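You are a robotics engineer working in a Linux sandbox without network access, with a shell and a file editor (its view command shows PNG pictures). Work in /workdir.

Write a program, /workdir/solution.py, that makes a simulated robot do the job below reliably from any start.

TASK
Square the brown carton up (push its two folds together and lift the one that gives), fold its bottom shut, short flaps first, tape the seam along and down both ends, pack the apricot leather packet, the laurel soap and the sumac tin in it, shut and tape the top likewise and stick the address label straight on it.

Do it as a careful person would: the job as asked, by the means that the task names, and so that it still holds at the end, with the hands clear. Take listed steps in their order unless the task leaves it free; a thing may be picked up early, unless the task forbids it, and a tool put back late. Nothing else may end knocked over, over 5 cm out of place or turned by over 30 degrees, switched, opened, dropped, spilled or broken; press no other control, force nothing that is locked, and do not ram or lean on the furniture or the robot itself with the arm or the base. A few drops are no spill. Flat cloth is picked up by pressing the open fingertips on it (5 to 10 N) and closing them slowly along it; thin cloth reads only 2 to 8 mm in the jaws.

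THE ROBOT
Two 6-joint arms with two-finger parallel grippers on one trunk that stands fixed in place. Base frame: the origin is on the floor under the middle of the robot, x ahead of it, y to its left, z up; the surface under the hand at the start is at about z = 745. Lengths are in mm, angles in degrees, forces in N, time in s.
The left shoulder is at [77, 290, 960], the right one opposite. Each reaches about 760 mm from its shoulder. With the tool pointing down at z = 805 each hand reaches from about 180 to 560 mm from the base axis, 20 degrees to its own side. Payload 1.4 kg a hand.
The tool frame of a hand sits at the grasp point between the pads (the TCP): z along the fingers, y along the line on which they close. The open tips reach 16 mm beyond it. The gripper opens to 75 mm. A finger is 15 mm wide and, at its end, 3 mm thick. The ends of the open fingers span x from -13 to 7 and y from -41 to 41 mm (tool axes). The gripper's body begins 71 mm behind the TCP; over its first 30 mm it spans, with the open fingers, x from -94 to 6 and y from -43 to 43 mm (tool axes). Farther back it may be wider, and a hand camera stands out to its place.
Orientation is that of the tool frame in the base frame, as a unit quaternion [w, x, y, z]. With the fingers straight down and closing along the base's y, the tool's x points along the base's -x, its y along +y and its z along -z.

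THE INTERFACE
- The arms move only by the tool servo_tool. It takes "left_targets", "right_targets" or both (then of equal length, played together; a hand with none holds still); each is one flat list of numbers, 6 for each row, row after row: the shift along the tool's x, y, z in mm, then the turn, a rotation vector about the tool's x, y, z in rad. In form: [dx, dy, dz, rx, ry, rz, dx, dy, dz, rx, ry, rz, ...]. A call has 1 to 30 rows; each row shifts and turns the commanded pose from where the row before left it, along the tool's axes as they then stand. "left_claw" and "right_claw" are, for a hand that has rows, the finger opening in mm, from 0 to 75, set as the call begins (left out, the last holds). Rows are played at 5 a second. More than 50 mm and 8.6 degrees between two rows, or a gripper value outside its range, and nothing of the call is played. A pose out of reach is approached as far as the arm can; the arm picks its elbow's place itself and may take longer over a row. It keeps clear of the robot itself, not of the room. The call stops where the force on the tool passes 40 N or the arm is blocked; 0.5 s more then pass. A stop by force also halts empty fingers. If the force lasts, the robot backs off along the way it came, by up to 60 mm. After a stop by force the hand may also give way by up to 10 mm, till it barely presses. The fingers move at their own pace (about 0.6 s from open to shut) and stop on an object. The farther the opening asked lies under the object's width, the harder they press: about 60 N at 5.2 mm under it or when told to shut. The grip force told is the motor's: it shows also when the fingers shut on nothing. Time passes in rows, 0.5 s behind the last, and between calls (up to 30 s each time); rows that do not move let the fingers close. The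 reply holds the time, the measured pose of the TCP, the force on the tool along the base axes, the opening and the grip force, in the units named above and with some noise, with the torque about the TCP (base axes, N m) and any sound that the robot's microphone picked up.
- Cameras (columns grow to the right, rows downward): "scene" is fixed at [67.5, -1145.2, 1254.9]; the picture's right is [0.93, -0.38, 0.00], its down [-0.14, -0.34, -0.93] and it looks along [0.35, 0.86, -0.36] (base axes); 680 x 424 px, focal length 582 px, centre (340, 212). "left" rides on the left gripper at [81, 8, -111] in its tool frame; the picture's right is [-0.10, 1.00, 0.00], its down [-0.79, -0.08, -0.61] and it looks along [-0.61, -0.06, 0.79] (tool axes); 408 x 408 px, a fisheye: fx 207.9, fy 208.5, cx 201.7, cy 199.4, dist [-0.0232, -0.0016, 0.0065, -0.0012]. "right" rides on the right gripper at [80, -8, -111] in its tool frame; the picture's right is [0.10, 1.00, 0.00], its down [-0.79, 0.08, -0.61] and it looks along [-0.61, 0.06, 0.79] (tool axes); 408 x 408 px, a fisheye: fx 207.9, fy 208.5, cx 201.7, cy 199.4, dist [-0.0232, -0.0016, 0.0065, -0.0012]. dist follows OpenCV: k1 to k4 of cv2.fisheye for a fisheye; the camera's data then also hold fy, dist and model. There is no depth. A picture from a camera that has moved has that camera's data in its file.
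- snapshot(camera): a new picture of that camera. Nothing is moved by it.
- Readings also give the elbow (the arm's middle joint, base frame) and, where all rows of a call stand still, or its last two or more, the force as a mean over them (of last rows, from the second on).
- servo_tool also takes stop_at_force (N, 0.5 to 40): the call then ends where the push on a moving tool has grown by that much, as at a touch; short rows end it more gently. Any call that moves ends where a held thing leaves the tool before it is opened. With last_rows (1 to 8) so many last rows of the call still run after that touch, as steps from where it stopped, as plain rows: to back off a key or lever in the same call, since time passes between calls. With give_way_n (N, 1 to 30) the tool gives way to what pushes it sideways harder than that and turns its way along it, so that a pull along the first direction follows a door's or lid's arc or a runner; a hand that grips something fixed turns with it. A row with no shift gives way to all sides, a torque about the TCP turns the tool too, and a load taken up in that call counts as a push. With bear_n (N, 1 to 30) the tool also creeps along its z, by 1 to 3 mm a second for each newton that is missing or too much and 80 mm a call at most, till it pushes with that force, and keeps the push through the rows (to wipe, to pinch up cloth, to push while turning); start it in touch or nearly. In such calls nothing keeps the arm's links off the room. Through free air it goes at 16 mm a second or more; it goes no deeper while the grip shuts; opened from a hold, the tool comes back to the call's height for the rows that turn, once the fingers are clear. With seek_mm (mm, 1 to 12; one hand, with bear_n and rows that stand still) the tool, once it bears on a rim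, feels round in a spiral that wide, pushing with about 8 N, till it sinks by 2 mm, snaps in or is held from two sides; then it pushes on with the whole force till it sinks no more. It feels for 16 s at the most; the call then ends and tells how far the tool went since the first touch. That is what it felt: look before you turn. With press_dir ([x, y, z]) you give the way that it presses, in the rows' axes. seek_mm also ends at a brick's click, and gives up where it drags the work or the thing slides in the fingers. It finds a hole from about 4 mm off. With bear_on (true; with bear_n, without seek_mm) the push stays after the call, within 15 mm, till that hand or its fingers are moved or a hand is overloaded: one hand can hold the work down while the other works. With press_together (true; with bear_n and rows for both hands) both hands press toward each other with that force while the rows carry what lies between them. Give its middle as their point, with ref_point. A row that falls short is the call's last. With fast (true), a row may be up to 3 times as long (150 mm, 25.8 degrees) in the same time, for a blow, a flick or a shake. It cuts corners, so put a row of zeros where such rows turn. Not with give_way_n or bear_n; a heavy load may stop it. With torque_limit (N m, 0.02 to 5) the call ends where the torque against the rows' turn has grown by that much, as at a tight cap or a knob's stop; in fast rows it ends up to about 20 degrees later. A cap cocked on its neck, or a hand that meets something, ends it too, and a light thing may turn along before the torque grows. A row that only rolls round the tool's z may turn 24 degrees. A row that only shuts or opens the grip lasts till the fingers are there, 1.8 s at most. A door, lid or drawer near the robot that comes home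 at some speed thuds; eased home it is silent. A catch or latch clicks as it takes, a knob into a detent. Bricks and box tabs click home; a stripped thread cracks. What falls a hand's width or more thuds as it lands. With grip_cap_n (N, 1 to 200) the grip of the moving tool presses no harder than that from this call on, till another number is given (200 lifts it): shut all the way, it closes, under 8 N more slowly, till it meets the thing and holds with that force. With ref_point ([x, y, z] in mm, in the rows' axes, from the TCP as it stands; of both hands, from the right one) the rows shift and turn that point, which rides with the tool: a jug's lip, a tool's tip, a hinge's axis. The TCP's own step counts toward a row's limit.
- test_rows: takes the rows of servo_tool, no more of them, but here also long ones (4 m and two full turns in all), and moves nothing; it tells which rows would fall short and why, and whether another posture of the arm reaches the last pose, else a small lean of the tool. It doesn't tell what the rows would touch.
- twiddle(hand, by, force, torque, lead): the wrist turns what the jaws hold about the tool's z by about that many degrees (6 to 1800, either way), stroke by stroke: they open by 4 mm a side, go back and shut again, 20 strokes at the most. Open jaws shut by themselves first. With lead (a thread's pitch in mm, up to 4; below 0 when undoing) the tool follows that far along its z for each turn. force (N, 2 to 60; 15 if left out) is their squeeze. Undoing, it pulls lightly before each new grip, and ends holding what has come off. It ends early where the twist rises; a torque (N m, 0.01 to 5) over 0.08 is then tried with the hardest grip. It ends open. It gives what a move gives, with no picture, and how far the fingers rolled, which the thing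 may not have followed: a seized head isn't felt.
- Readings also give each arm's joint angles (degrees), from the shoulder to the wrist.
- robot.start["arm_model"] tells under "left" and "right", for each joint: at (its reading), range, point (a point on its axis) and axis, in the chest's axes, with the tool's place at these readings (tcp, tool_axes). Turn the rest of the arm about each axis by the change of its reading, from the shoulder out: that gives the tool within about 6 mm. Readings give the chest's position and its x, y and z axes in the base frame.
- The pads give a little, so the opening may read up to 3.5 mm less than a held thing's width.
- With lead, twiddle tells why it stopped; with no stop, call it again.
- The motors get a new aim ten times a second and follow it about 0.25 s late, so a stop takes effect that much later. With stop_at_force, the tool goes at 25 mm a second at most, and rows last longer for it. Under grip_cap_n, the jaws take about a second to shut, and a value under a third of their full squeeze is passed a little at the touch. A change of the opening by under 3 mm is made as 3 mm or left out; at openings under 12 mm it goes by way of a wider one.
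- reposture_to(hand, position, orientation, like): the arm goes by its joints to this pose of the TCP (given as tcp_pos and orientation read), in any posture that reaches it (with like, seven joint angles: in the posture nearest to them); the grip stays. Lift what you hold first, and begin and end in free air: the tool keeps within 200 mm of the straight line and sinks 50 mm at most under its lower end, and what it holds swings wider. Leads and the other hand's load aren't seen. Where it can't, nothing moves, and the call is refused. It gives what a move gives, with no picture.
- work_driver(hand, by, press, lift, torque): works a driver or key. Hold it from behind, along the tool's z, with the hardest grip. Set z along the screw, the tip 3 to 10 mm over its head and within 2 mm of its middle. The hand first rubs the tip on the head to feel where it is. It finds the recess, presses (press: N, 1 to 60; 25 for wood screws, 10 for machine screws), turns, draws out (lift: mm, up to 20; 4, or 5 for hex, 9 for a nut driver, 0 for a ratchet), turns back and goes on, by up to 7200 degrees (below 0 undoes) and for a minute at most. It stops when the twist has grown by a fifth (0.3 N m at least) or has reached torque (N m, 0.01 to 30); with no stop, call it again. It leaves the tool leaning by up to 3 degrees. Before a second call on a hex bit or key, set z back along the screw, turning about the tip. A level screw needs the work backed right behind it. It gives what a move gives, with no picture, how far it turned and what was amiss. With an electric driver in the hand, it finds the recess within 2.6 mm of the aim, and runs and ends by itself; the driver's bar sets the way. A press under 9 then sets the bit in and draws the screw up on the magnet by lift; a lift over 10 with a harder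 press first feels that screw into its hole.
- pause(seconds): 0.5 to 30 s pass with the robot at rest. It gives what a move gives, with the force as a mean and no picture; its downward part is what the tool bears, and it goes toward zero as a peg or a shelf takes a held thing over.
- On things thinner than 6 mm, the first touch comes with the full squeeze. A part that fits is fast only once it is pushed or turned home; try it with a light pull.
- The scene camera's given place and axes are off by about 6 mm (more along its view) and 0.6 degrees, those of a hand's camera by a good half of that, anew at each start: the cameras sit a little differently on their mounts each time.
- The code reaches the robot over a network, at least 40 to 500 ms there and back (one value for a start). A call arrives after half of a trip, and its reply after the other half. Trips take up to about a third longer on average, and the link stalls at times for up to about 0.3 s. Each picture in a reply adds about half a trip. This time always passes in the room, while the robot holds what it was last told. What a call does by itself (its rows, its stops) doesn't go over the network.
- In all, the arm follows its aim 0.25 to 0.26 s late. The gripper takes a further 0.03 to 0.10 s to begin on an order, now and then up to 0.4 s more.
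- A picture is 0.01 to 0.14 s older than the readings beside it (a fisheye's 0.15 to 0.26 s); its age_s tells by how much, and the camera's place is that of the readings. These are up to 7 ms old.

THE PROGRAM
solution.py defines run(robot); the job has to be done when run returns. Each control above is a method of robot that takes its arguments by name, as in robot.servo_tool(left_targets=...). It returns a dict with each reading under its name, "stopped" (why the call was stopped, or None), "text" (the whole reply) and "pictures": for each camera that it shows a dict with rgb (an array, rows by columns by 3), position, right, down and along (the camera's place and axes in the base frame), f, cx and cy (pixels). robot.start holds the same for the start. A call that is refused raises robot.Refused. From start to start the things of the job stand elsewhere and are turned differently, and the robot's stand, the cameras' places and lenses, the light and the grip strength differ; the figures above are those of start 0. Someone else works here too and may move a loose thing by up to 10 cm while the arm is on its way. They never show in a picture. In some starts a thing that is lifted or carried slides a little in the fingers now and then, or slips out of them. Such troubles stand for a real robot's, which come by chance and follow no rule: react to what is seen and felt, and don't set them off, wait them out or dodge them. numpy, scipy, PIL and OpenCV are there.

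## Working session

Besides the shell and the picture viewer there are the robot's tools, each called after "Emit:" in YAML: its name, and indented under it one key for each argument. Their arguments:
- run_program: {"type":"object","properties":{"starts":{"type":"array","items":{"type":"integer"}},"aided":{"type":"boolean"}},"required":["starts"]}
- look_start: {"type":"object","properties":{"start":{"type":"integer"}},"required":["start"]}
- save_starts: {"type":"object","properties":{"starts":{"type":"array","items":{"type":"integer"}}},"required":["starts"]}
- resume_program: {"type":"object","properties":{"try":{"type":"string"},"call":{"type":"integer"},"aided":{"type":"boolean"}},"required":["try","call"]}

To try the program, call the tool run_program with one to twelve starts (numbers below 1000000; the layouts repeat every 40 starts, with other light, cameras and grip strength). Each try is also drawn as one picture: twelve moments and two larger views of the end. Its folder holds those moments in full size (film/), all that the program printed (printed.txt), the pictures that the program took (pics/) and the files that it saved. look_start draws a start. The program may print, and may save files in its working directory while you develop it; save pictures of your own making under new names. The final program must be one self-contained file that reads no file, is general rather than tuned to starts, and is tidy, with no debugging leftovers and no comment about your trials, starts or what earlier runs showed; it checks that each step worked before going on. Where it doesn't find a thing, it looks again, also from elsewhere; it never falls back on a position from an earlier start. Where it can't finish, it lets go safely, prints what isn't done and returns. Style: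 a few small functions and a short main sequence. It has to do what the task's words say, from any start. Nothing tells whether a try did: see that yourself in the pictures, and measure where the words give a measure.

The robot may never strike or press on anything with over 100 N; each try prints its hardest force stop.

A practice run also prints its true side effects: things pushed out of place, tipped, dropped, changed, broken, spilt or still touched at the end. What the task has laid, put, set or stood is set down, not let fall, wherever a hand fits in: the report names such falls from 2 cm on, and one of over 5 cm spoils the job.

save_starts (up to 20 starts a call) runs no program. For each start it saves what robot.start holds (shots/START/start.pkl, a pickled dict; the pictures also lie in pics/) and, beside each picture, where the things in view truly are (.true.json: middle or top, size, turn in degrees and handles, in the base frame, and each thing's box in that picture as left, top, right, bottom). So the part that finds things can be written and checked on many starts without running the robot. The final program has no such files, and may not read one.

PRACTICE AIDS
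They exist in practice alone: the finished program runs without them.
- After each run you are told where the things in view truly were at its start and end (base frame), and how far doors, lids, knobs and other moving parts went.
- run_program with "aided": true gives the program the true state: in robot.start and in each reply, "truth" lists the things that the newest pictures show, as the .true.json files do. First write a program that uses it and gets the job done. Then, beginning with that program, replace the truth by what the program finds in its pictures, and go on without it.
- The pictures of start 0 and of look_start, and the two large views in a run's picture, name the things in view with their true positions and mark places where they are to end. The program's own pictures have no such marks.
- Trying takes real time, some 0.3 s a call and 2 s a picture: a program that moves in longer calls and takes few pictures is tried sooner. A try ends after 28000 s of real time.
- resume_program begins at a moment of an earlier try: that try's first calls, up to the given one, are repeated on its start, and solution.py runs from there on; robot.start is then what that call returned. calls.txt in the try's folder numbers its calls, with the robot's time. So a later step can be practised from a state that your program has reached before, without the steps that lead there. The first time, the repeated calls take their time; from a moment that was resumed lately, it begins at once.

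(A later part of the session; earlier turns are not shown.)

```bash
cd /workdir; sed -n 607,1150p solution.py
```

```text
# ---------------------------------------------------------------- finding things

def shades(view):
    """Redness, yellowness and brightness of each pixel, against the table's."""
    logs = np.log(cv2.GaussianBlur(view.rgb, (0, 0), 0.6).astype(np.float32) + 8)
    return (logs @ [[1, 0, 1 / 3], [-1, 1, 1 / 3], [0, -1, 1 / 3]] - view.arm.tint).astype(np.float32)


def plan_view(views, T, xs, ys):
    """The shades of the level plane T as seen from above: at each place the median of the five steepest views."""
    grid = at(T, np.dstack([*np.meshgrid(xs, ys, indexing="ij"), np.zeros((len(xs), len(ys)))]))
    layers, slants = [], []
    for view in views:
        uv, ray = view.pixels(grid).astype(np.float32), view.T[:3, 3] - grid
        seen = cv2.remap(view.clear(), uv, None, cv2.INTER_NEAREST) > 0
        layers.append(np.where(seen[..., None], cv2.remap(shades(view), uv, None, cv2.INTER_LINEAR), np.inf))
        slants.append(np.where(seen, np.hypot(ray[..., 0], ray[..., 1]) / ray[..., 2], np.inf))
    layers = np.sort(np.take_along_axis(np.array(layers), np.argsort(slants, axis=0)[:5, ..., None], 0), axis=0)
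    middle = np.isfinite(layers).sum(0, keepdims=True) // 2
    return np.nan_to_num(np.take_along_axis(layers, middle, 0)[0], posinf=-1)


def colours(plan):
    """How well each place of a plan view fits each colour, from 0 to 1."""
    red, yellow, light = np.moveaxis(plan, -1, 0)

    def every(*excess):
        return np.clip(0.5 + 5 * np.min(excess, axis=0), 0, 1)

    return {"red": every(red - 0.35, 0.1 - yellow), "green": every(-0.18 - red, yellow + 0.1),
            "orange": every(red - 0.05, yellow - 0.2), "white": every(light - 0.4, -0.15 - yellow),
            "black": every(-0.1 - red, -0.2 - yellow, 0.05 - light, light + 0.99),
            "wood": every(red + 0.12, yellow + 0.18),
            "card": every(light / 2 - 1.5 * red + 0.04, 0.55 - light, red + 0.2, 0.2 - np.abs(yellow))}


def spot(views, z, patches, yaws, near=(480, 0), reach=(330, 680)):
    """Where a pattern of patches (colour, weight, x, y, length, width) fits the level z best, and how well."""
    xs, ys = (np.arange(c - r, c + r, 4.0) for c, r in zip(near, reach))
    maps = colours(plan_view(views, pose(z * UP), xs, ys))
    size = int(max(np.hypot(abs(x) + a / 2, abs(y) + (b or a) / 2) for _, _, x, y, a, b in patches) / 4) + 1
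    cells = 4.0 * (np.indices((2 * size + 1,) * 2).transpose(1, 2, 0) - size)
    best = (-1, None)
    for yaw in yaws:
        score = 0
        for colour, weight, x, y, a, b in patches:
            off = np.abs(cells @ rz(yaw)[:2, :2] - [x, y])
            inside = (off <= [a / 2, b / 2]).all(-1) if b else np.linalg.norm(off, axis=-1) <= a / 2
            score += weight * cv2.filter2D(maps[colour], -1, inside / inside.sum(), borderType=cv2.BORDER_CONSTANT)
        i, j = np.unravel_index(score.argmax(), score.shape)
        if score[i, j] > best[0]:
            best = score[i, j], pose([xs[i], ys[j], TABLE], rz(yaw))
    return best


def outline(parts):
    """Points along the edges of blocks and of discs (which have two sizes only), and the edges' directions."""
    points, ways = [], []
    for T, half in parts:
        if len(half) == 2:
            turns = np.linspace(0, 2 * np.pi, int(half[0] * 0.6) + 8, endpoint=False)
            way = np.column_stack([-np.sin(turns), np.cos(turns), 0 * turns])
            local = np.column_stack([half[0] * np.cos(turns), half[0] * np.sin(turns), half[1] + 0 * turns])
        else:
            rows = [(np.roll([s, b, c], k) * half, np.eye(3)[k]) for k in range(3)
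                    for s in np.linspace(-1, 1, int(half[k] / 7) + 2)[1:-1]
                    for b in ((-1, 1) if half[k - 2] > 2 else (1,)) for c in ((-1, 1) if half[k - 1] > 2 else (1,))]
            local, way = map(np.array, zip(*rows))
        points.append(at(T, local))
        ways.append(way @ T[:3, :3].T)
    return np.vstack(points), np.vstack(ways)


def visible(view, points, parts):
    """Which points the view shows, with the parts in the way."""
    uv = np.clip(view.pixels(points).round().astype(int), 0, np.array(view.rgb.shape[1::-1]) - 1)
    seen = cv2.erode(view.clear(), np.ones((7, 7), np.uint8), borderValue=0)[uv[:, 1], uv[:, 0]] > 0
    for T, half in parts:
        half = np.maximum(np.r_[[0.75 * half[0]] * 2, half[1]] if len(half) == 2 else half - 0.7, 0.01)
        eye, ends = at(inv(T), view.T[:3, 3]), at(inv(T), points)
        hits = np.sort((np.array([-half, half])[:, None] - eye) / (ends - eye + 1e-9), axis=0)
        seen &= ~((hits[0].max(1) < hits[1].min(1)) & (hits[0].max(1) < 0.995))
    return seen


def edge_profiles(view, parts, points, ways, spread):
    """For each seen point: the edge strength across its edge, and how the model's numbers move it along that."""
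    seen = visible(view, points[0], parts)
    uv = view.pixels(points[:, seen])
    along = view.pixels(points[0, seen] + ways[seen]) - uv[0]
    along /= np.linalg.norm(along, axis=1, keepdims=True) + 1e-9
    across = along[:, ::-1] * [1, -1]
    moves = ((uv[1:] - uv[0]) * across).sum(-1).T * 10
    step = np.maximum(np.linalg.norm(moves * spread, axis=1) / 7, 0.4)[:, None]
    if not seen.any():
        return np.zeros((0, 41)), moves
    line = uv[0, :, None] + (step * np.arange(-21, 22))[..., None] * across[:, None]
    logs = np.log(view.rgb.astype(np.float32) + 25)
    cut = sum(cv2.remap(logs, (line + k * along[:, None]).astype(np.float32), None, cv2.INTER_LINEAR)
              for k in (-2, -1, 0, 1, 2)) / 5
    change = cut[:, 2:] - cut[:, :-2]
    strength = np.linalg.norm(change - 0.5 * change.mean(-1, keepdims=True), axis=-1)
    return strength / (strength.max(1, keepdims=True) + 0.025), moves / step


def fit(views, model, spread):
    """The numbers, from zero within about their spread, that lay the model on the pictures' edges, and how well."""
    rng, spread = np.random.default_rng(0), np.array(spread, float)
    x = np.zeros(len(spread))
    for scale in (1, 0.5, 0.22, 0.1, 0.04):
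        parts = model(x)
        points = np.array([outline(model(x + d))[0] for d in np.vstack([0 * x, 0.1 * np.eye(len(x))])])
        ways = outline(parts)[1]
        profiles, moves = map(np.vstack, zip(*[edge_profiles(v, parts, points, ways, scale * spread) for v in views]))
        if len(profiles) < 8:
            return x, 0.0
        pick = rng.permutation(len(profiles))[:900]
        profiles, moves, rows = profiles[pick], moves[pick], np.arange(len(pick))
        mean, cover = 0 * x, np.diag((1.3 * scale * spread) ** 2)
        for _ in range(10):
            tries = rng.multivariate_normal(mean, cover, 500)
            where = np.clip(20 + tries @ moves.T, 0, 39.99)
            cell, part = where.astype(int), where % 1
            score = (profiles[rows, cell] * (1 - part) + profiles[rows, cell + 1] * part).mean(1)
            best = np.argsort(0.004 * (((x + tries) / spread) ** 2).sum(1) - score)[:40]
            mean, cover = tries[best].mean(0), 0.8 * np.cov(tries[best].T) + 0.2 * cover
        x = x + mean
    return x, score[best].mean()


def moved(T, x):
    """T shifted by x[0], x[1] and x[3] along the base's axes and turned by x[2] about the vertical."""
    return pose(T[:3, 3] + [x[0], x[1], x[3]], rz(x[2]) @ T[:3, :3])


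def locate(views, T, parts, spread=(8, 8, 5, 3)):
    """Refines the pose of a rigid thing that stands level."""
    x, quality = fit(views, lambda x: [(moved(T, x) @ P, half) for P, half in parts], spread)
    return moved(T, x), quality


def search(views, T, parts, more=()):
    """Like locate, for a thing that may stand a hand's width from where it is expected, or near some more poses."""
    ring = [shifted(T, rz(angle) @ [far, 0, 0]) for far, step in ((0, 360), (55, 60), (105, 36))
            for angle in range(0, 360, step)]
    return max((locate(views, T, parts, (22, 22, 9, 2)) for T in [*ring, *more]), key=lambda pair: pair[1])


def lying(x, y, top, *size):
    """A block or a disc (diameter, height) with its top at this height."""
    return block(pose([x, y, top - size[-1] / 2]), *size)


# Each thing has its origin on the table: the level and pattern to spot it by, the turns to try, and its parts.
THINGS = {
    "carton": (8, [("card", 2.6, 75, 0, 370, 262), ("card", -1.6, 75, 0, 430, 322)], range(-135, -44, 4),
               [lying(75, 0, 11, 370, 262, 0), *[lying(40, v, 11, 0, 70, 0) for v in (-95, 95)]]),
    "soap": (37, [("green", 1.5, 0, 0, 58, 46), ("green", -0.5, 0, 0, 80, 70)], range(0, 180, 10),
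             [lying(0, 0, 37, 58, 46, 32)]),
    "tin": (31, [("red", 1.5, 0, 0, 54, 0), ("red", -1.2, 0, 0, 90, 0), ("white", 0.7, 0, 0, 20, 0),
                 ("white", -0.7, 0, 0, 90, 0)], [0], [lying(0, 0, 31, 54, 26)]),
    "packet": (25, [("orange", 1.8, 0, 0, 110, 50), ("orange", -1.5, 0, 0, 140, 80), ("white", 0.6, 0, 0, 44, 22),
                    ("white", -0.6, 0, 0, 140, 80)], range(0, 180, 6), [lying(0, 0, 25, 110, 50, 20)]),
    "label": (80, [("white", 1, 0, 0, 62, 100), ("white", -0.6, 0, 0, 110, 150), ("black", 0.7, 0, 37, 120, 110)],
              range(0, 360, 6), [lying(0, 0, 80, 62, 100, 0), lying(0, 37, 79.5, 120, 110, 75)]),
    "gun": (50, [("red", 0.7, 0, 0, 70, 0), ("orange", 0.6, 0, 0, 104, 0), ("red", 0.5, -122, -27.5, 125, 24)],
            range(0, 360, 5), [lying(0, 0, 59, 72, 2), lying(0, 0, 59, 104, 50), lying(103, -59, 60, 23, 50),
                               lying(-123, -27.5, 49, 125, 22, 34)]),
}
STAND = [("white", 1, 25, 0, 50, 340), ("white", -1, -25, 0, 50, 340)]
# For each tray: the hand on its side, the things on it, its middle in the frame of the first of them, and its size.
TRAYS = {"gun tray": ("right", ("gun", "soap", "tin"), (-35, 34, 0), (340, 250)),
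         "label tray": ("left", ("label", "packet"), (0, -44, 0), (180, 300))}
PARTS = {name: thing[3] for name, thing in THINGS.items()}
PARTS.update({name: [lying(0, 0, 12, *tray[3], 12)] for name, tray in TRAYS.items()})


def find(views, name, **where):
    """Where a thing is, and how sure the colours and the edges are of it."""
    z, patches, yaws, parts = THINGS[name]
    score, T = spot(views, TABLE + z, patches, yaws, **where)
    turns = {"label": (0, 180), "soap": (0, 90)}.get(name, (0,))
    T, quality = max((locate(views, T @ pose(R=rz(about)), parts) for about in turns), key=lambda pair: pair[1])
    return T, score, quality


def learn_tint(arm, views):
    plan = plan_view([v for v in views if v.arm is arm], pose(TABLE * UP), range(260, 620, 10), range(-300, 400, 10))
    arm.tint = arm.tint + np.median(plan.reshape(-1, 3), axis=0)


# ---------------------------------------------------------------- looking

ITEMS = ("packet", "soap", "tin")
SURVEY = [[0, 9, 99, 72, 90, 0], [2, 33, 68, 78, 90, 80], [10, 23, 91, 58, 125, 32], [5, 0, 112, 26, 135, 80],
          [20, -3, 117, 14, 105, 11], [-8, 12, 104, 44, 90, -20], [38, 22, 88, 58, 97, 38], [36, 14, 96, 52, 80, -55],
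          [25, 8, 98, 42, 50, -80], [10, 22, 84, 73, 90, -95], [14, 3, 119, 46, 52, -12], [30, 30, 72, 66, 112, -20]]


def note(bot, name, T):
    """Remembers where a thing lies on the table and keeps the arms off it."""
    bot.known[name] = T = pose([*T[:2, 3], TABLE], T[:3, :3])
    parts = [block(P, *(2 * half[[0, 0, 1]] if len(half) == 2 else 2 * half)) for P, half in PARTS[name]]
    if name == "gun":
        parts.append(block(pose([65, -25, 34], rz(-40)), 100, 40, 52))
    bot.room[name] = [(T @ P, half) for P, half in parts]
    return T


def peek(bot, side, target, distance=270, rolls=(0, 40, -40, 80, -80)):
    """Takes a picture of a place from as steeply above as the hand can get."""
    def ways():
        inward = (0, -45, 45) if side == "left" else (0, 45, -45)
        for aside, far, tilt, roll in itertools.product(inward, (1, 1.25, 1.5), (0, 15, 30, 45), rolls):
            R = hand(bot.arm[side].bearing(target) + aside, tilt, roll)
            yield [pose(target - R @ (far * distance * unit([-0.26, 0, 0.96]) + [81, 0, -111]), R)]

    bot.go(side, bot.choose(side, ways(), enough=30, least=15)[0], hold=2)
    return bot.look(side)


def look_round(bot, target):
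    """Takes two pictures of a place with each hand."""
    views = []
    for side in SIDES:
        if bot.apart(side, bot.arm[side].q)[0] < 120:
            bot.go(other(side), REST)
        views += [peek(bot, side, target, 330, rolls) for rolls in ((70, 50), (-70, -50))]
    return views


def see(bot, side, name):
    """Finds a thing where it was last seen, or else from farther off and round about that place."""
    last, parts = bot.known[name], PARTS[name]
    aim = last[:3, 3] + [max((outline(parts)[0] @ last[0, :3]).max() - 110, 0), 0, 0]
    for far, by in ((260, (0, 0, 0)), (340, (-70, 0, 0)), (340, (0, 150, 0)), (340, (0, -150, 0))):
        try:
            views = [peek(bot, side, aim + by, far, rolls) for rolls in ((40, 20, 0), (-40, -20, 0))]
        except Trouble:
            continue
        T, score, quality = find(views, name, near=last[:2, 3], reach=(far, far))
        if gap(last, T)[0] < 15:
            T, quality = max((T, quality), locate(views, last, parts), key=lambda pair: pair[1])
        if score > 0.75 and quality > 0.45:
            return note(bot, name, T)
    raise Trouble(f"the {name} is not to be seen")


def survey(bot):
    """Looks over the table from many postures, calibrates the arms on these views and finds the things."""
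    views, aside = [], np.array([-6, 0, 0, 0, 0, 8]) * bot.tries
    for k in range(len(SURVEY)):
        bot.swing(left=SURVEY[k - 4] + aside, right=SURVEY[k] + aside, hold=2)
        views += [bot.look(side) for side in SIDES]
    if calibrate(list(bot.arm.values()), views) < 300:
        raise Trouble("the cameras' pictures do not agree")
    for arm in bot.arm.values():
        learn_tint(arm, views)
    found = {name: find(views, name) for name in THINGS}
    for name, (_, score, quality) in found.items():
        if score < 0.4 or quality < 0.38 - 0.04 * bot.tries:
            raise Trouble(f"the {name} is not to be seen")
    level = np.median([T[2, 3] for T, _, _ in found.values()])
    for arm in bot.arm.values():
        arm.lift(TABLE - level)
    for view in views:
        view.place()
    for name, (T, _, _) in found.items():
        note(bot, name, T)
    survey_room(bot, views)


def survey_room(bot, views):
    """Notes the trays, the stand with the instructions, and from the table's corner the wall and the counter."""
    for name, (_, things, middle, _) in TRAYS.items():
        note(bot, name, locate(views, bot.known[things[0]] @ pose(middle), PARTS[name], (5, 5, 2, 3))[0])
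    stand = spot(views, TABLE + 15, STAND, range(-36, 37, 6), near=(690, 0), reach=(170, 450))[1]
    bot.room["stand"] = [block(stand @ pose([0, 0, 0], ry(12)) @ pose([70, 0, 150]), 160, 440, 330)]
    xs, ys = np.arange(100, 700, 4), np.arange(-900, 1000, 4)
    wood = colours(plan_view(views, pose(TABLE * UP), xs, ys))["wood"]
    edge = bot.known["edge"] = ys[np.convolve(wood[xs > 330].mean(0), np.ones(1090 // 4), "valid").argmax()]
    front = xs[np.cumsum(0.4 - wood[:, abs(ys - edge - 220) < 200].mean(1)).argmax()]
    bot.room["wall"] = [block(pose([400, edge + 1090 + 145, 1000]), 1600, 200, 1200),
                        block(pose([front - 400, edge - 95 - 400, 870 - 400]), 800, 800, 800)]


# ---------------------------------------------------------------- making room

def rim_grips(name):
    """Poses of a hand that pinches a tray's rim, in the tray's frame; those near the middle of a side come first."""
    size = TRAYS[name][3]
    for lean, along, tilt, about, flip in itertools.product((0, 12), (0, 30, -30, 70, -70, 105, -105), (0, 22, 40),
                                                            (0, 90, 180, 270), (0, 180)):
        length, width = size[::-1] if about % 180 else size
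        if abs(along) < length / 2 - 25:
            yield pose(R=rz(about)) @ tip([along, width / 2 - 3, 5], rx(-lean) @ hand(flip, tilt), x=3 * (tilt > 0))


def drag_tray(bot, name, to):
    """Pinches a tray's rim, slides the tray with the things on it, and looks where it got to."""
    def ways():
        for grip in rim_grips(name):
            lever = np.cross((T @ grip)[:3, 3] - T[:3, 3], way)[2]
            if abs(lever) < 115 and (T @ grip)[1, 3] > bot.known["edge"] + 10:
                if bot.ease(side, [to @ grip, back(to @ grip, 60)], set(bot.room) - {"trunk", "wall"}) > 10:
                    yield [back(T @ grip, 60), T @ grip]

    side, T = TRAYS[name][0], bot.known[name]
    way = unit(to[:3, 3] - T[:3, 3])
    bot.go(other(side), REST)
    bot.grip(side, 20 + 5 * bot.tries)
    above, grip = bot.choose(side, ways(), (name, "table"), enough=6, least=-6)
    bot.go(side, above)
    bot.settle(side, back(grip, 25))
    bot.move(**{side: grip, side + "_push": -(3 + bot.tries) * UP}, speed=30, hold=2)
    if not 2 < bot.grip(side, 0, 5) < 12:
        raise Trouble(f"the {name}'s rim is not between the fingers")
    bot.arm[side].carry(name)
    end = to @ inv(T) @ grip
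    bot.move(**{side: blend(grip, end, 0.1), side + "_push": 3 * way}, speed=20)
    bot.move(**{side: end}, speed=30, spin=6, hold=3)
    bot.move(**{side: end @ inv(bot.arm[side].true()) @ end}, speed=30, spin=6, hold=3)
    guess = bot.arm[side].true() @ inv(grip) @ T
    let_go(bot, side, 18)
    guess = pose([*guess[:2, 3], TABLE], rz(heading(guess[:3, 0])))
    note_tray(bot, name, guess)
    see_tray(bot, name)


def note_tray(bot, name, T):
    shift = pose([*T[:2, 3], TABLE], T[:3, :3]) @ inv(bot.known[name])
    for thing in {name, *TRAYS[name][1]} & set(bot.room):
        note(bot, thing, shift @ bot.known[thing])


def see_tray(bot, name):
    T = bot.known[name]
    views = [peek(bot, TRAYS[name][0], T[:3, 3], 320, rolls) for rolls in ((40, 20, 0), (-40, -20, 0))]
    T, quality = search(views, T, PARTS[name], [blend(*bot.known["moves"][name], s) for s in np.linspace(0, 1, 9)])
    if quality < 0.3:
        raise Trouble(f"the {name} is not to be seen")
    note_tray(bot, name, T)


def bring_tray(bot, name, to):
    def astray():
        return np.linalg.norm(at(bot.known[name], rim) - at(to, rim), axis=1).max()

    rim = outline(PARTS[name])[0]
    for allowed in (22, 32):
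        if astray() > allowed:
            drag_tray(bot, name, to)
    if astray() > 42:
        raise Trouble(f"the {name} does not slide")


def make_room(bot):
    """Slides the gun's tray aside if it cramps the work, and the other one nearer if the packet is out of reach."""
    known = bot.known
    bot.meet(REST, REST, (0, 0))
    if "moves" not in known:
        known["moves"], T = {}, known["gun tray"]
        if at(T, outline(PARTS["gun tray"])[0])[:, 1].max() > -190:
            square = rz(180 * round(heading(T[:3, 0]) / 180))
            known["moves"]["gun tray"] = T, pose([min(T[0, 3], 470), max(-345, known["edge"] + 55), TABLE], square)
        elif handiness(bot, roomy_place(bot, known["carton"])) < 10:
            known["moves"]["gun tray"] = T, shifted(T, [0, -40, 0])
        beyond = np.linalg.norm(known["packet"][:2, 3] - [60, 300]) - 520
        if beyond > 25:
            known["moves"]["label tray"] = known["label tray"], shifted(known["label tray"], [-1.1 * beyond, 0, 0])
    for name, (_, to) in known["moves"].items():
        if bot.tries:
            see_tray(bot, name)
        bring_tray(bot, name, to)


def push_carton_aside(bot):
    """Pushes the carton to the left if the gun's tray or its handle's swing needs the room."""
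    known, needed = bot.known, []
    if "box" not in known:
        return
    if "gun tray" in known["moves"]:
        needed.append(at(known["moves"]["gun tray"][0], outline(PARTS["gun tray"])[0])[:, 1].max() + 15)
    if gap(known["rack"], known["gun home"])[1] > 60:
        needed.append(known["gun tray"][1, 3] + 270)
    way = max(needed, default=-np.inf) - outline(bot.room["carton"])[0][:, 1].min()
    if way > 0:
        shove_box(bot, way + 12)


def return_trays(bot):
    for name, (home, _) in bot.known.get("moves", {}).items():
        see_tray(bot, name)
        bring_tray(bot, name, home)


# ---------------------------------------------------------------- the carton's shape

# The carton's frame lies in its middle: x along the long walls, z toward the end that is worked on.
WALLS = ("far", "near", "left", "right")
BOARD = 3.6
SHUT = [90] * 4
FINGERS = np.array([(x, k * y, z) for z in np.linspace(16, -58, 16) for k in (-1, 1)
                    for thick in [np.interp(z, [-58, -30, -10, 16], [22, 15, 5, 3])]
                    for x, y in ((5, 0), (z - 22, 0), (5, thick), (z - 22, min(thick, 6)), (max(z - 22, -25), thick))])


def wall(B, name, corner=90.0):
    """A frame in the middle of a wall's inner face, with y outward; corner is the angle between the walls."""
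    half = B @ pose(R=rz(180 * (name in ("near", "right"))))
    if name in ("left", "right"):
        return half @ pose(rz(corner) @ [75, 0, 0])
    return half @ pose([110, 0, 0], rz(corner - 180))


def flap(B, name, angle, corner=90.0, end=1):
    """A frame on a flap's outer face at its hinge, with y outward and z along the flap; 90 degrees is shut."""
    hinge = 55.5 if name in ("left", "right") else 52
    return wall(B, name, corner) @ pose(R=ry(90 - 90 * end)) @ pose([0, 0, hinge], rx(angle)) @ pose([0, BOARD, 0])


def panels(B, upper, lower, corner=90.0):
    """The four walls and the eight flaps, at these angles, as blocks."""
    sizes = (150, 150, 220, 220)
    parts = [block(wall(B, name, corner) @ pose([0, BOARD / 2, 0]), size + 4, BOARD, 111 if size > 200 else 104)
             for name, size in zip(WALLS, sizes)]
    return parts + [block(flap(B, name, angle, corner, end) @ pose([0, -BOARD / 2, 37.5]), size - 6, BOARD, 75)
                    for end, angles in ((1, upper), (-1, lower)) for name, size, angle in zip(WALLS, sizes, angles)]


def faces(B, upper, lower, corner):
    """The carton as it looks: a taped end shows no seam between its long flaps, but the tape's edges."""
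    parts = panels(B, upper, lower, corner)
    for k, end, angles in ((6, 1, upper), (10, -1, lower)):
        if list(angles) == SHUT:
            lid = B @ pose(R=ry(90 - 90 * end)) @ pose([0, 0, 55.5 + BOARD / 2])
            parts[k:k + 2] = block(lid, 214, 150, BOARD), block(lid, 226, 48, BOARD)
    return parts


def tube(C, corner):
    """The frame of a carton that lies on its front wall, whose frame is C."""
    return C @ pose([0, 0, BOARD], rx(90)) @ pose(rz(corner) @ [75, 0, 0])


def touching(F, R, radius, along=0.0, finger=0, opening=0.0):
    """The pose in which one finger (or both, when shut) rests on the flap F with its tip this far from the hinge."""
    points = (FINGERS[finger * FINGERS[:, 1] >= 0] - [-1, 0, 16]) @ (F[:3, :3].T @ R).T
    return tip(at(F, [along, -points[points[:, 2] + radius < 77, 1].min(), radius]), R, y=finger * opening / 2)


# ---------------------------------------------------------------- squaring the carton up

def facing(C, bearing, tilt, roll=0):
    """A hand's orientation, with its bearing counted from the way the lying carton's top points."""
    return C[:3, :3] @ hand(90 + bearing, tilt, roll)


def at_edge(C, tilt, v, z, opening=28):
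    """The right hand with its lower fingertip at the near edge of the flat carton C."""
    R = facing(C, np.clip(-70 - heading(C[:3, 0]), 0, 15), tilt, -90)
    return tip(at(C, [115, v, z]), R, y=-np.sign(R[2, 1]) * (opening / 2 + 1.5))


def at_flap(C, dip, radius, corner, bent=None):
    """The right hand on the upper long flap, when that is bent up and the walls have opened to the corner angle."""
    p = [-35, -55.5, 9] + rx(bent or -dip) @ [0, -radius, 0] + ry(-corner) @ [150, 0, 0]
    return tip(at(C, p), C[:3, :3] @ rx(-dip) @ rz(25) @ hand(90, 90, -90))


def on_flat(C, z):
    """The left hand on the middle of the flat carton."""
    p = at(C, [52, 13, z])
    return tip(p, facing(C, -25, max(25, tilt_for("left", p))))


def at_left_fold(C, u, z, lean, v=0):
    return tip(at(C, [u, v, z]), C[:3, :3] @ ry(-lean) @ hand(90, 10))


def on_left_wall(C, corner, height):
    u, _, z = [-110, 0, BOARD] + ry(-corner) @ [15, 0, BOARD + height]
    return at_left_fold(C, u, z, 14, -40)


def at_right_fold(C, corner, lean, slide=0.0):
    edge = [110 + slide + BOARD * np.sin(np.radians(corner)), 5, BOARD + 2] + ry(-corner) @ [150, 0, 0]
    tilt = np.interp(lean, [12, 40], [max(15, tilt_for("right", at(C, [265, 0, 0]))), 32])
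    R = C[:3, :3] @ ry(-lean) @ hand(90, tilt)
    return pose(at(C, edge) - R @ [-1, 4.5, -2], R)


def over_right_fold(C, corner):
    return shifted(at_right_fold(C, corner, 10, 14), 30 * UP)


def see_flat(bot):
    C = bot.known["carton"]
    views = [peek(bot, side, at(C, [u, -20, 0]), 300) for side, u in zip(SIDES, (-30, 190))]
    C, score, quality = find(views, "carton", near=C[:2, 3], reach=(330, 400))
    if score < 0.8 or quality < 0.35:
        raise Trouble("the flat carton is not to be seen")
    return note(bot, "carton", C)


def handiness(bot, C):
    """The least room that the flat carton and the hands that open it would have at C."""
    poses = {"left": [on_flat(C, 50), at_left_fold(C, -126, 0, 5), on_left_wall(C, 2, 0)],
             "right": [at_edge(C, 44, -145, 0), at_edge(C, 44, -145, 32), at_flap(C, 48, 98, 2, -29),
                       at_flap(C, 48, 40, 48), at_right_fold(C, 13, 10, 14), over_right_fold(C, 15),
                       at_right_fold(C, 148, 40, 135)]}
    rim = at(C, outline(THINGS["carton"][3][:1])[0])
    return min(bot.spaces(rim, ("table", "carton")).min() + 4,
               *[bot.ease(side, [T], ("table", "carton", other(side))) for side in SIDES for T in poses[side]])


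def roomy_place(bot, C):
    """The place near C where the flat carton can best be opened."""
    def worth(T):
        return min(handiness(bot, T), 20) - np.dot(gap(C, T), (0.02, 0.05))

    rng, best = np.random.default_rng(0), pose([465, C[1, 3], TABLE], rz(-82))
    most = worth(best)
    for scale in np.geomspace(40, 4, 300):
        T = moved(best, rng.normal(0, scale * np.array([0.6, 1, 0.25, 0])))
        most, best = max((most, best), (worth(T), T), key=lambda pair: pair[0])
    return best


def slide_flat(bot, C, to):
    """Presses on the flat carton with both hands and slides it."""
    def hands(T, z):
        places = zip(SIDES, at(T, [[-30, 0, z], [190, 0, z]]), at(C, [[-30, 0, z], [190, 0, z]]))
        return {side: tip(p, hand(bot.arm[side].bearing(first) / 2, max(15, tilt_for(side, p))), x=4)
                for side, p, first in places}

    bot.meet(**hands(C, 50), claws=(50, 50))
    bot.move(**hands(C, 11), speed=60)
    bot.move(**hands(C, 11), left_push=-4 * UP, right_push=-4 * UP, hold=1)
    ways = {side: hands(to, 0)[side][:3, 3] - T[:3, 3] for side, T in hands(C, 0).items()}
    drag = {side + "_push": 1.6 * way / max(np.linalg.norm(way), 15) - 4 * UP for side, way in ways.items()}
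    bot.move(**hands(blend(C, to, 0.15), 11), **drag, speed=30)
```

```bash
cd /workdir; sed -n '1151,$p' solution.py | grep -n '"""\|#\|print(' | cut -c1-150; python3 -m pyflakes solution.py 2>&1 | head -5; cmp solution.py dev/final_099.py && echo same
```

```text
9:    """Slides the flat carton to where both hands can work on it."""
23:    """The first of the angles at which the right hand gets through its poses with ease, else the best."""
28:    """Hooks a finger under the upper long flap where it overhangs, pinches it and bends it up."""
58:    """Lifts the upper wall by its bent flap while the left hand rides on the left wall, so that the folds give."""
91:    """Measures where the carton lies on its front wall, how far it is open and how far its flap is bent."""
112:    """Pushes the two folds together and lifts the right one over, far enough for the walls to stay square."""
147:# ---------------------------------------------------------------- standing the carton up and folding its flaps
149:# Where the carton stands while its bottom is shut, and from then on.
153:# For each flap: how far it is bent, the pushing hand's opening, and which of its fingers pushes.
158:    """The pose of a hand that holds the flap F from above; its camera is on this side, its tips lean the other way."""
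175:    """Remembers the carton's present state as one that it may still be in after the next move."""
181:    """Measures where the carton stands, how square it is and how its upper flaps stand; returns the pictures.
185:    """
207:    """Takes the carton by its bent flap and stands it on its top flaps, bottom up."""
241:    """The pose in which the left hand pinches an upper flap, and lets it lean inward by so much at most."""
261:    """Opens a hand that holds something, and draws it back."""
271:    """The right hand's poses with its open fingertips just short of the carton's right wall, and against it."""
282:    """Pushes the standing carton this far to the left with two fingertips."""
293:    """Slides the standing carton back to its working place, by a flap that still stands up or else by its wall."""
315:    """How far the point where the hand pushes lies from where it is meant to be."""
320:    """Pushes a flap inward while the other hand holds the carton, keeps it there till it has set, and lets it back.
324:    """
331:        """Tells by how many degrees the flap lags, and by how far the finger has slid toward the flap's edge."""
380:    """Bends both long flaps a little outward, since one that leans inward bars the short flaps."""
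401:    """Folds the two short flaps in, and looks that they stay down."""
418:    """Folds the two long flaps over the short ones; they spring back half way."""
437:# ---------------------------------------------------------------- taping
444:CROSSWISE = (-80, -90, -70, -100)  # half way round, as far as the wrist can turn the gun in one go
450:    """Notes how the gun lies in the right hand."""
457:    """The right hand's pose with the gun's roller at this place over the seam and its nose down by the angle."""
462:    """The outline of the gun's red handle, whose end fills the middle of the right camera's picture."""
471:    """Measures how far the gun has turned (degrees) and slid (mm) in the fingers; returns the picture too.
474:    """
509:    """Lowers the gun to this place and lets go of it."""
521:    """How well the hand can take the gun up for work while the carton stands at either of its places."""
529:    """How far the gun at G keeps from the other things."""
535:    """Places on the tray where the gun can lie at one of the angles; those with more room come first."""
547:    """Looks where its neighbours lie, takes the gun from above and lays it at the first place that it can get to."""
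568:    """Looks at the gun, and turns it on its tray if the hand could not take it up for work as it lies."""
595:    """Takes the gun by its handle and stands it up; takes it anew if it turns in the fingers."""
603:            print(trouble)
609:    """Lays the gun back on its tray."""
618:    """Sees to it that the gun lies as it was found."""
633:    """Presses on the top with the left hand's open fingertips, one on each long flap."""
653:    """Leads the roller to a place over the seam with this push, and tells where it got to."""
667:    """Presses the roller along the way, and again harder unless the tape is heard to come off its roll."""
680:    """Measures the carton from the hand that holds the gun, so that the arm's errors drop out."""
692:    """The steepest angle of the gun on the far wall at which the elbow is not stretched nor the wrist at its limit."""
742:    """Tips the blade onto the tape; if that does not part it, it parts as the gun is drawn away."""
754:    """Looks at the far (1) or the near (-1) wall, and tells over how many mm of it the tape shows."""
765:    """Rolls one strip up the far wall, along the seam and down the near wall, cuts it, and looks at it."""
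787:# ---------------------------------------------------------------- turning the carton over
789:ON_END = pose([484, -48, TABLE + 113.6], rz(-15) @ ry(-90))  # where the carton lies half way, its top toward the robot
793:    """The carton's pose part of the way to a place, while it tips forward, this far above the table."""
802:    """The pose T tipped back by the angle about a crosswise edge."""
807:    """Takes the carton between a pad of each hand, near an upper corner, and lets it turn onto its far end."""
855:    """Sinks the left hand between the trunk and the lying carton, and pinches a flap."""
867:    """Slides the lying carton to its place if it leaves the hand no room to come at it level."""
878:    """Takes the carton by a top flap and sets it on its bottom; for the last part it turns in a loose grip."""
903:# ---------------------------------------------------------------- packing
905:# For each item: its hand, the turns to grip it at, its way in, and the hand's pitch and slant in the carton.
906:# The hand just fits between the short flaps; the way is x above the flaps, between them and at the bottom, and y.
913:    """The pose of a hand that has the point p between its pads."""
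930:    """Takes an item, after making sure from just above it that it still lies there."""
953:    """Poses that lead an item from above the flaps down to its place; a carton out of reach is drawn nearer."""
983:    """Looks into the carton from where the hand is, and tells whether the item's colour covers some of its floor."""
991:    """Brings an item into the carton; if it slips out of the fingers, looks where it fell and takes it again."""
1008:            print(trouble)
1023:# ---------------------------------------------------------------- the label
1026:# The pinches that let the left hand lay the label along the seam: the hand's angle to the label's length, and its roll.
1032:    """The pose of a level hand, one finger above the other, with its fingers pointing down by the angle."""
1037:    """Pinches the corner of the label's free end and peels it off."""
1063:    """How much of a label at T looks white in the best of the views."""
1069:    """Holds the label over the left flap, sees with the other camera how it lies, and lowers it square to the seam."""
1107:    """Presses the label down at its free end, and takes the left hand off the other."""
1128:    """Strokes the label flat from the end that is stuck."""
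1141:    """Where the label sticks, in the carton's frame, or None."""
1158:        print("Not done: the label does not sit straight")
1161:# ---------------------------------------------------------------- the job
1182:    """Stops pushing, puts down what the hand holds (but for the gun and the label) and draws the hand back."""
1207:    """Gets both hands clear of the carton, in whichever state it may be; one hand may have to wait for the other."""
1216:    """Does one action, which checks its own result; after a failure, looks at the carton anew and tries again."""
1224:            print(f"{action.__name__}: {trouble}")
1236:    print("Not done: " + "; ".join(missing) if missing else "Done.")
python3.13: No module named pyflakes
same
```

Emit:
run_program:
  starts: [1184,1185,1186,1187,1188,1189,1190,1191,1192,1193,1194,1195]

```text
start 1184: the program ran to its end; ended at 2010 s after 739 calls; force stops 0; side effects: none; picture: runs/100_start1184/film.png
truly, at the start (base frame, mm): apricot leather packet middle [415.0, 207.0, 760.0], turned -15.0 degrees; brown carton inside top [458.0, -36.0, 823.0], turned -70.0 degrees; laurel soap middle [344.0, -358.0, 766.0], turned -87.0 degrees; sumac tin middle [444.0, -357.0, 763.0], turned -91.0 degrees; address label middle [452.0, 340.0, 825.0], turned -15.0 degrees; brown carton left bottom flap middle [408.0, -17.0, 753.0], turned to 0.0 degrees (shut 90.0, open 0.0); brown carton back bottom flap middle [468.0, -192.0, 756.0], turned to 0.0 degrees (shut 90.0, open 0.0); brown carton front bottom flap middle [417.0, -51.0, 747.0], turned to 0.0 degrees (shut 90.0, open 0.0); brown carton right bottom flap middle [483.0, -224.0, 749.0], turned to -0.0 degrees (shut 90.0, open 0.0); brown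 carton left wall middle [493.0, 14.0, 753.0], turned to 2.0 degrees (shut 90.0, open 0.0); label tray middle [440.0, 298.0, 751.0], turned -15.0 degrees; label feeder middle [460.0, 371.0, 787.0], turned -15.0 degrees; brown carton back wall middle [556.0, -160.0, 756.0], turned to 178.0 degrees (shut 90.0, open 0.0); brown carton left top flap middle [577.0, 44.0, 753.0], turned to 0.0 degrees (shut 90.0, open 0.0); brown carton right wall middle [568.0, -194.0, 749.0], turned to 2.0 degrees (shut 90.0, open 0.0); tape gun tray middle [408.0, -442.0, 751.0], turned -91.0 degrees
truly, at the end (base frame, mm): brown carton middle [480.0, -128.0, 802.0], turned -162.0 degrees; address label middle [440.0, -17.0, 860.0], turned -74.0 degrees; label feeder middle [460.0, 372.0, 787.0], turned -15.0 degrees; red tape gun middle [407.0, -486.0, 779.0], turned 0.0 degrees; tape gun tray middle [409.0, -442.0, 751.0], turned -91.0 degrees; label tray middle [440.0, 298.0, 751.0], turned -15.0 degrees; balcony door left sash middle [589.0, 541.0, 1107.0], slid to 0.0 (shut 0.0, open 600.0); brown carton front top flap middle [468.0, -92.0, 858.0], turned to 90.4 degrees (shut 90.0, open 0.0); brown carton right top flap middle [382.0, -78.0, 850.0], turned to 96.1 degrees (shut 90.0, open 0.0); brown carton right wall middle [347.0, -91.0, 802.0], turned to 87.5 degrees (shut 90.0, open 0.0); brown carton back top flap middle [438.0, -21.0, 858.0], turned to 90.5 degrees (shut 90.0, open 0.0); brown carton left top flap middle [524.0, -34.0, 849.0], turned to 97.2 degrees (shut 90.0, open 0.0); brown carton back wall middle [426.0, 16.0, 802.0], turned to 92.5 degrees (shut 90.0, open 0.0); brown carton left wall middle [559.0, -21.0, 802.0], turned to 87.5 degrees (shut 90.0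, open 0.0)
truly, parts that move: brown carton left bottom flap turns from 90 (shut) to 0 (open) degrees: 0 at the start, 0 to 156.3 on the way, 89.7 at the end; brown carton back bottom flap turns from 90 (shut) to 0 (open) degrees: 0 at the start, -58.4 to 90.6 on the way, 90 at the end; brown carton front bottom flap turns from 90 (shut) to 0 (open) degrees: 0 at the start, 0 to 90.5 on the way, 90 at the end; brown carton right bottom flap turns from 90 (shut) to 0 (open) degrees: -0 at the start, -0.1 to 163 on the way, 89.7 at the end; brown carton left wall turns from 90 (shut) to 0 (open) degrees: 2 at the start, 2 to 135 on the way, 87.5 at the end; brown carton back wall turns from 90 (shut) to 0 (open) degrees: 178 at the start, 45 to 178 on the way, 92.5 at the end; brown carton left top flap turns from 90 (shut) to 0 (open) degrees: 0 at the start, -3.1 to 159.8 on the way, 97.2 at the end; brown carton right wall turns from 90 (shut) to 0 (open) degrees: 2 at the start, 2 to 135 on the way, 87.5 at the end
Done.

start 1185: the program ran to its end; ended at 1836 s after 820 calls; force stops 0; side effects: none; picture: runs/100_start1185/film.png
truly, at the start (base frame, mm): apricot leather packet middle [547.0, 269.0, 760.0], turned 81.0 degrees; brown carton inside top [370.0, -49.0, 823.0], turned -80.0 degrees; laurel soap middle [353.0, -368.0, 766.0], turned -92.0 degrees; sumac tin middle [452.0, -376.0, 763.0], turned -96.0 degrees; address label middle [411.0, 290.0, 825.0], turned 81.0 degrees; brown carton back bottom flap middle [353.0, -205.0, 756.0], turned to 0.0 degrees (shut 90.0, open 0.0); brown carton right bottom flap middle [363.0, -238.0, 749.0], turned to -0.0 degrees (shut 90.0, open 0.0); brown carton left bottom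 flap middle [324.0, -22.0, 753.0], turned to 0.0 degrees (shut 90.0, open 0.0); brown carton back wall middle [445.0, -188.0, 756.0], turned to 178.0 degrees (shut 90.0, open 0.0); brown carton right wall middle [452.0, -223.0, 749.0], turned to 2.0 degrees (shut 90.0, open 0.0); brown carton front bottom flap middle [326.0, -57.0, 747.0], turned to 0.0 degrees (shut 90.0, open 0.0); brown carton left wall middle [412.0, -6.0, 753.0], turned to 2.0 degrees (shut 90.0, open 0.0); brown carton back top flap middle [538.0, -171.0, 756.0], turned to 0.0 degrees (shut 90.0, open 0.0); brown carton right top flap middle [540.0, -206.0, 749.0], turned to -0.0 degrees (shut 90.0, open 0.0); label feeder middle [379.0, 295.0, 787.0], turned 81.0 degrees; brown carton left top flap middle [501.0, 10.0, 753.0], turned to 0.0 degrees (shut 90.0, open 0.0)
truly, at the end (base frame, mm): brown carton middle [464.0, -121.0, 802.0], turned -165.0 degrees; address label middle [433.0, -10.0, 860.0], turned -78.0 degrees; red tape gun middle [401.0, -499.0, 779.0], turned -6.0 degrees; tape gun tray middle [409.0, -457.0, 751.0], turned -96.0 degrees; label tray middle [454.0, 284.0, 751.0], turned 81.0 degrees; balcony door left sash middle [589.0, 541.0, 1107.0], slid to 0.0 (shut 0.0, open 600.0); brown carton front top flap middle [454.0, -84.0, 858.0], turned to 90.4 degrees (shut 90.0, open 0.0); brown carton right top flap middle [369.0, -65.0, 849.0], turned to 97.2 degrees (shut 90.0, open 0.0); brown carton right wall middle [333.0, -76.0, 802.0], turned to 87.5 degrees (shut 90.0, open 0.0); brown carton back top flap middle [428.0, -11.0, 858.0], turned to 90.5 degrees (shut 90.0, open 0.0); brown carton front bottom flap middle [454.0, -84.0, 747.0], turned to 90.0 degrees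 (shut 90.0, open 0.0); brown carton left top flap middle [513.0, -30.0, 850.0], turned to 96.6 degrees (shut 90.0, open 0.0); brown carton back wall middle [418.0, 26.0, 802.0], turned to 92.5 degrees (shut 90.0, open 0.0); brown carton left wall middle [549.0, -19.0, 802.0], turned to 87.5 degrees (shut 90.0, open 0.0)
truly, parts that move: brown carton back bottom flap turns from 90 (shut) to 0 (open) degrees: 0 at the start, -58.6 to 90.5 on the way, 90 at the end; brown carton right bottom flap turns from 90 (shut) to 0 (open) degrees: -0 at the start, -0 to 157.6 on the way, 89.7 at the end; brown carton left bottom flap turns from 90 (shut) to 0 (open) degrees: 0 at the start, 0 to 156.9 on the way, 89.7 at the end; brown carton back wall turns from 90 (shut) to 0 (open) degrees: 178 at the start, 45 to 178 on the way, 92.5 at the end; brown carton right wall turns from 90 (shut) to 0 (open) degrees: 2 at the start, 2 to 135 on the way, 87.5 at the end; brown carton front bottom flap turns from 90 (shut) to 0 (open) degrees: 0 at the start, 0 to 90.5 on the way, 90 at the end; brown carton left wall turns from 90 (shut) to 0 (open) degrees: 2 at the start, 2 to 135 on the way, 87.5 at the end; brown carton back top flap turns from 90 (shut) to 0 (open) degrees: 0 at the start, -7.9 to 90.5 on the way, 90.5 at the end
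what the right hand held has slipped out
what the right hand held has slipped out
Done.

start 1186: the program ran to its end; ended at 1776 s after 788 calls; force stops 0; side effects: none; picture: runs/100_start1186/film.png
truly, at the start (base frame, mm): apricot leather packet middle [477.0, 382.0, 760.0], turned -157.0 degrees; brown carton inside top [400.0, 2.0, 823.0], turned -90.0 degrees; laurel soap middle [385.0, -317.0, 766.0], turned -93.0 degrees; sumac tin middle [485.0, -326.0, 763.0], turned -97.0 degrees; address label middle [531.0, 255.0, 825.0], turned -157.0 degrees; brown carton back bottom flap middle [356.0, -148.0, 756.0], turned to 0.0 degrees (shut 90.0, open 0.0); brown carton right bottom flap middle [360.0, -183.0, 749.0], turned to -0.0 degrees (shut 90.0, open 0.0); brown carton front bottom flap middle [356.0, 2.0, 747.0], turned to 0.0 degrees (shut 90.0, open 0.0); brown carton back wall middle [450.0, -148.0, 756.0], turned to 178.0 degrees (shut 90.0, open 0.0); brown carton left bottom flap middle [360.0, 37.0, 753.0], turned to 0.0 degrees (shut 90.0, open 0.0); brown carton right wall middle [450.0, -183.0, 749.0], turned to 2.0 degrees (shut 90.0, open 0.0); brown carton left wall middle [450.0, 37.0, 753.0], turned to 2.0 degrees (shut 90.0, open 0.0); brown carton back top flap middle [544.0, -148.0, 756.0], turned to 0.0 degrees (shut 90.0, open 0.0); brown carton right top flap middle [540.0, -183.0, 749.0], turned to -0.0 degrees (shut 90.0, open 0.0); brown carton left top flap middle [540.0, 37.0, 753.0], turned to 0.0 degrees (shut 90.0, open 0.0); label feeder middle [543.0, 225.0, 787.0], turned -157.0 degrees
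truly, at the end (base frame, mm): brown carton middle [456.0, -141.0, 802.0], turned -167.0 degrees; address label middle [424.0, -30.0, 860.0], turned 104.0 degrees; red tape gun middle [435.0, -452.0, 779.0], turned -8.0 degrees; tape gun tray middle [444.0, -403.0, 751.0], turned -96.0 degrees; label tray middle [515.0, 295.0, 751.0], turned -157.0 degrees; balcony door left sash middle [589.0, 541.0, 1107.0], slid to 0.0 (shut 0.0, open 600.0); label feeder middle [544.0, 225.0, 787.0], turned -157.0 degrees; brown carton front top flap middle [448.0, -103.0, 858.0], turned to 90.4 degrees (shut 90.0, open 0.0); brown carton right top flap middle [364.0, -81.0, 850.0], turned to 95.9 degrees (shut 90.0, open 0.0); brown carton right wall middle [327.0, -91.0, 802.0], turned to 87.5 degrees (shut 90.0, open 0.0); brown carton back top flap middle [424.0, -29.0, 858.0], turned to 90.5 degrees (shut 90.0, open 0.0); brown carton left top flap middle [508.0, -51.0, 851.0], turned to 94.8 degrees (shut 90.0, open 0.0); brown carton back wall middle [416.0, 8.0, 802.0], turned to 92.5 degrees (shut 90.0, open 0.0); brown carton left wall middle [545.0, -41.0, 802.0], turned to 87.5 degrees (shut 90.0, open 0.0)
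truly, parts that move: brown carton back bottom flap turns from 90 (shut) to 0 (open) degrees: 0 at the start, -58.6 to 90.6 on the way, 90 at the end; brown carton right bottom flap turns from 90 (shut) to 0 (open) degrees: -0 at the start, -0 to 166.3 on the way, 89.7 at the end; brown carton front bottom flap turns from 90 (shut) to 0 (open) degrees: 0 at the start, 0 to 90.5 on the way, 90 at the end; brown carton back wall turns from 90 (shut) to 0 (open) degrees: 178 at the start, 45 to 178 on the way, 92.5 at the end; brown carton left bottom flap turns from 90 (shut) to 0 (open) degrees: 0 at the start, 0 to 157.1 on the way, 89.7 at the end; brown carton right wall turns from 90 (shut) to 0 (open) degrees: 2 at the start, 2 to 135 on the way, 87.5 at the end; brown carton left wall turns from 90 (shut) to 0 (open) degrees: 2 at the start, 2 to 135 on the way, 87.5 at the end; brown carton back top flap turns from 90 (shut) to 0 (open) degrees: 0 at the start, -8.3 to 90.5 on the way, 90.5 at the end
Done.

start 1187: the program ran to its end; ended at 1805 s after 759 calls; force stops 0; side effects: none; picture: runs/100_start1187/film.png
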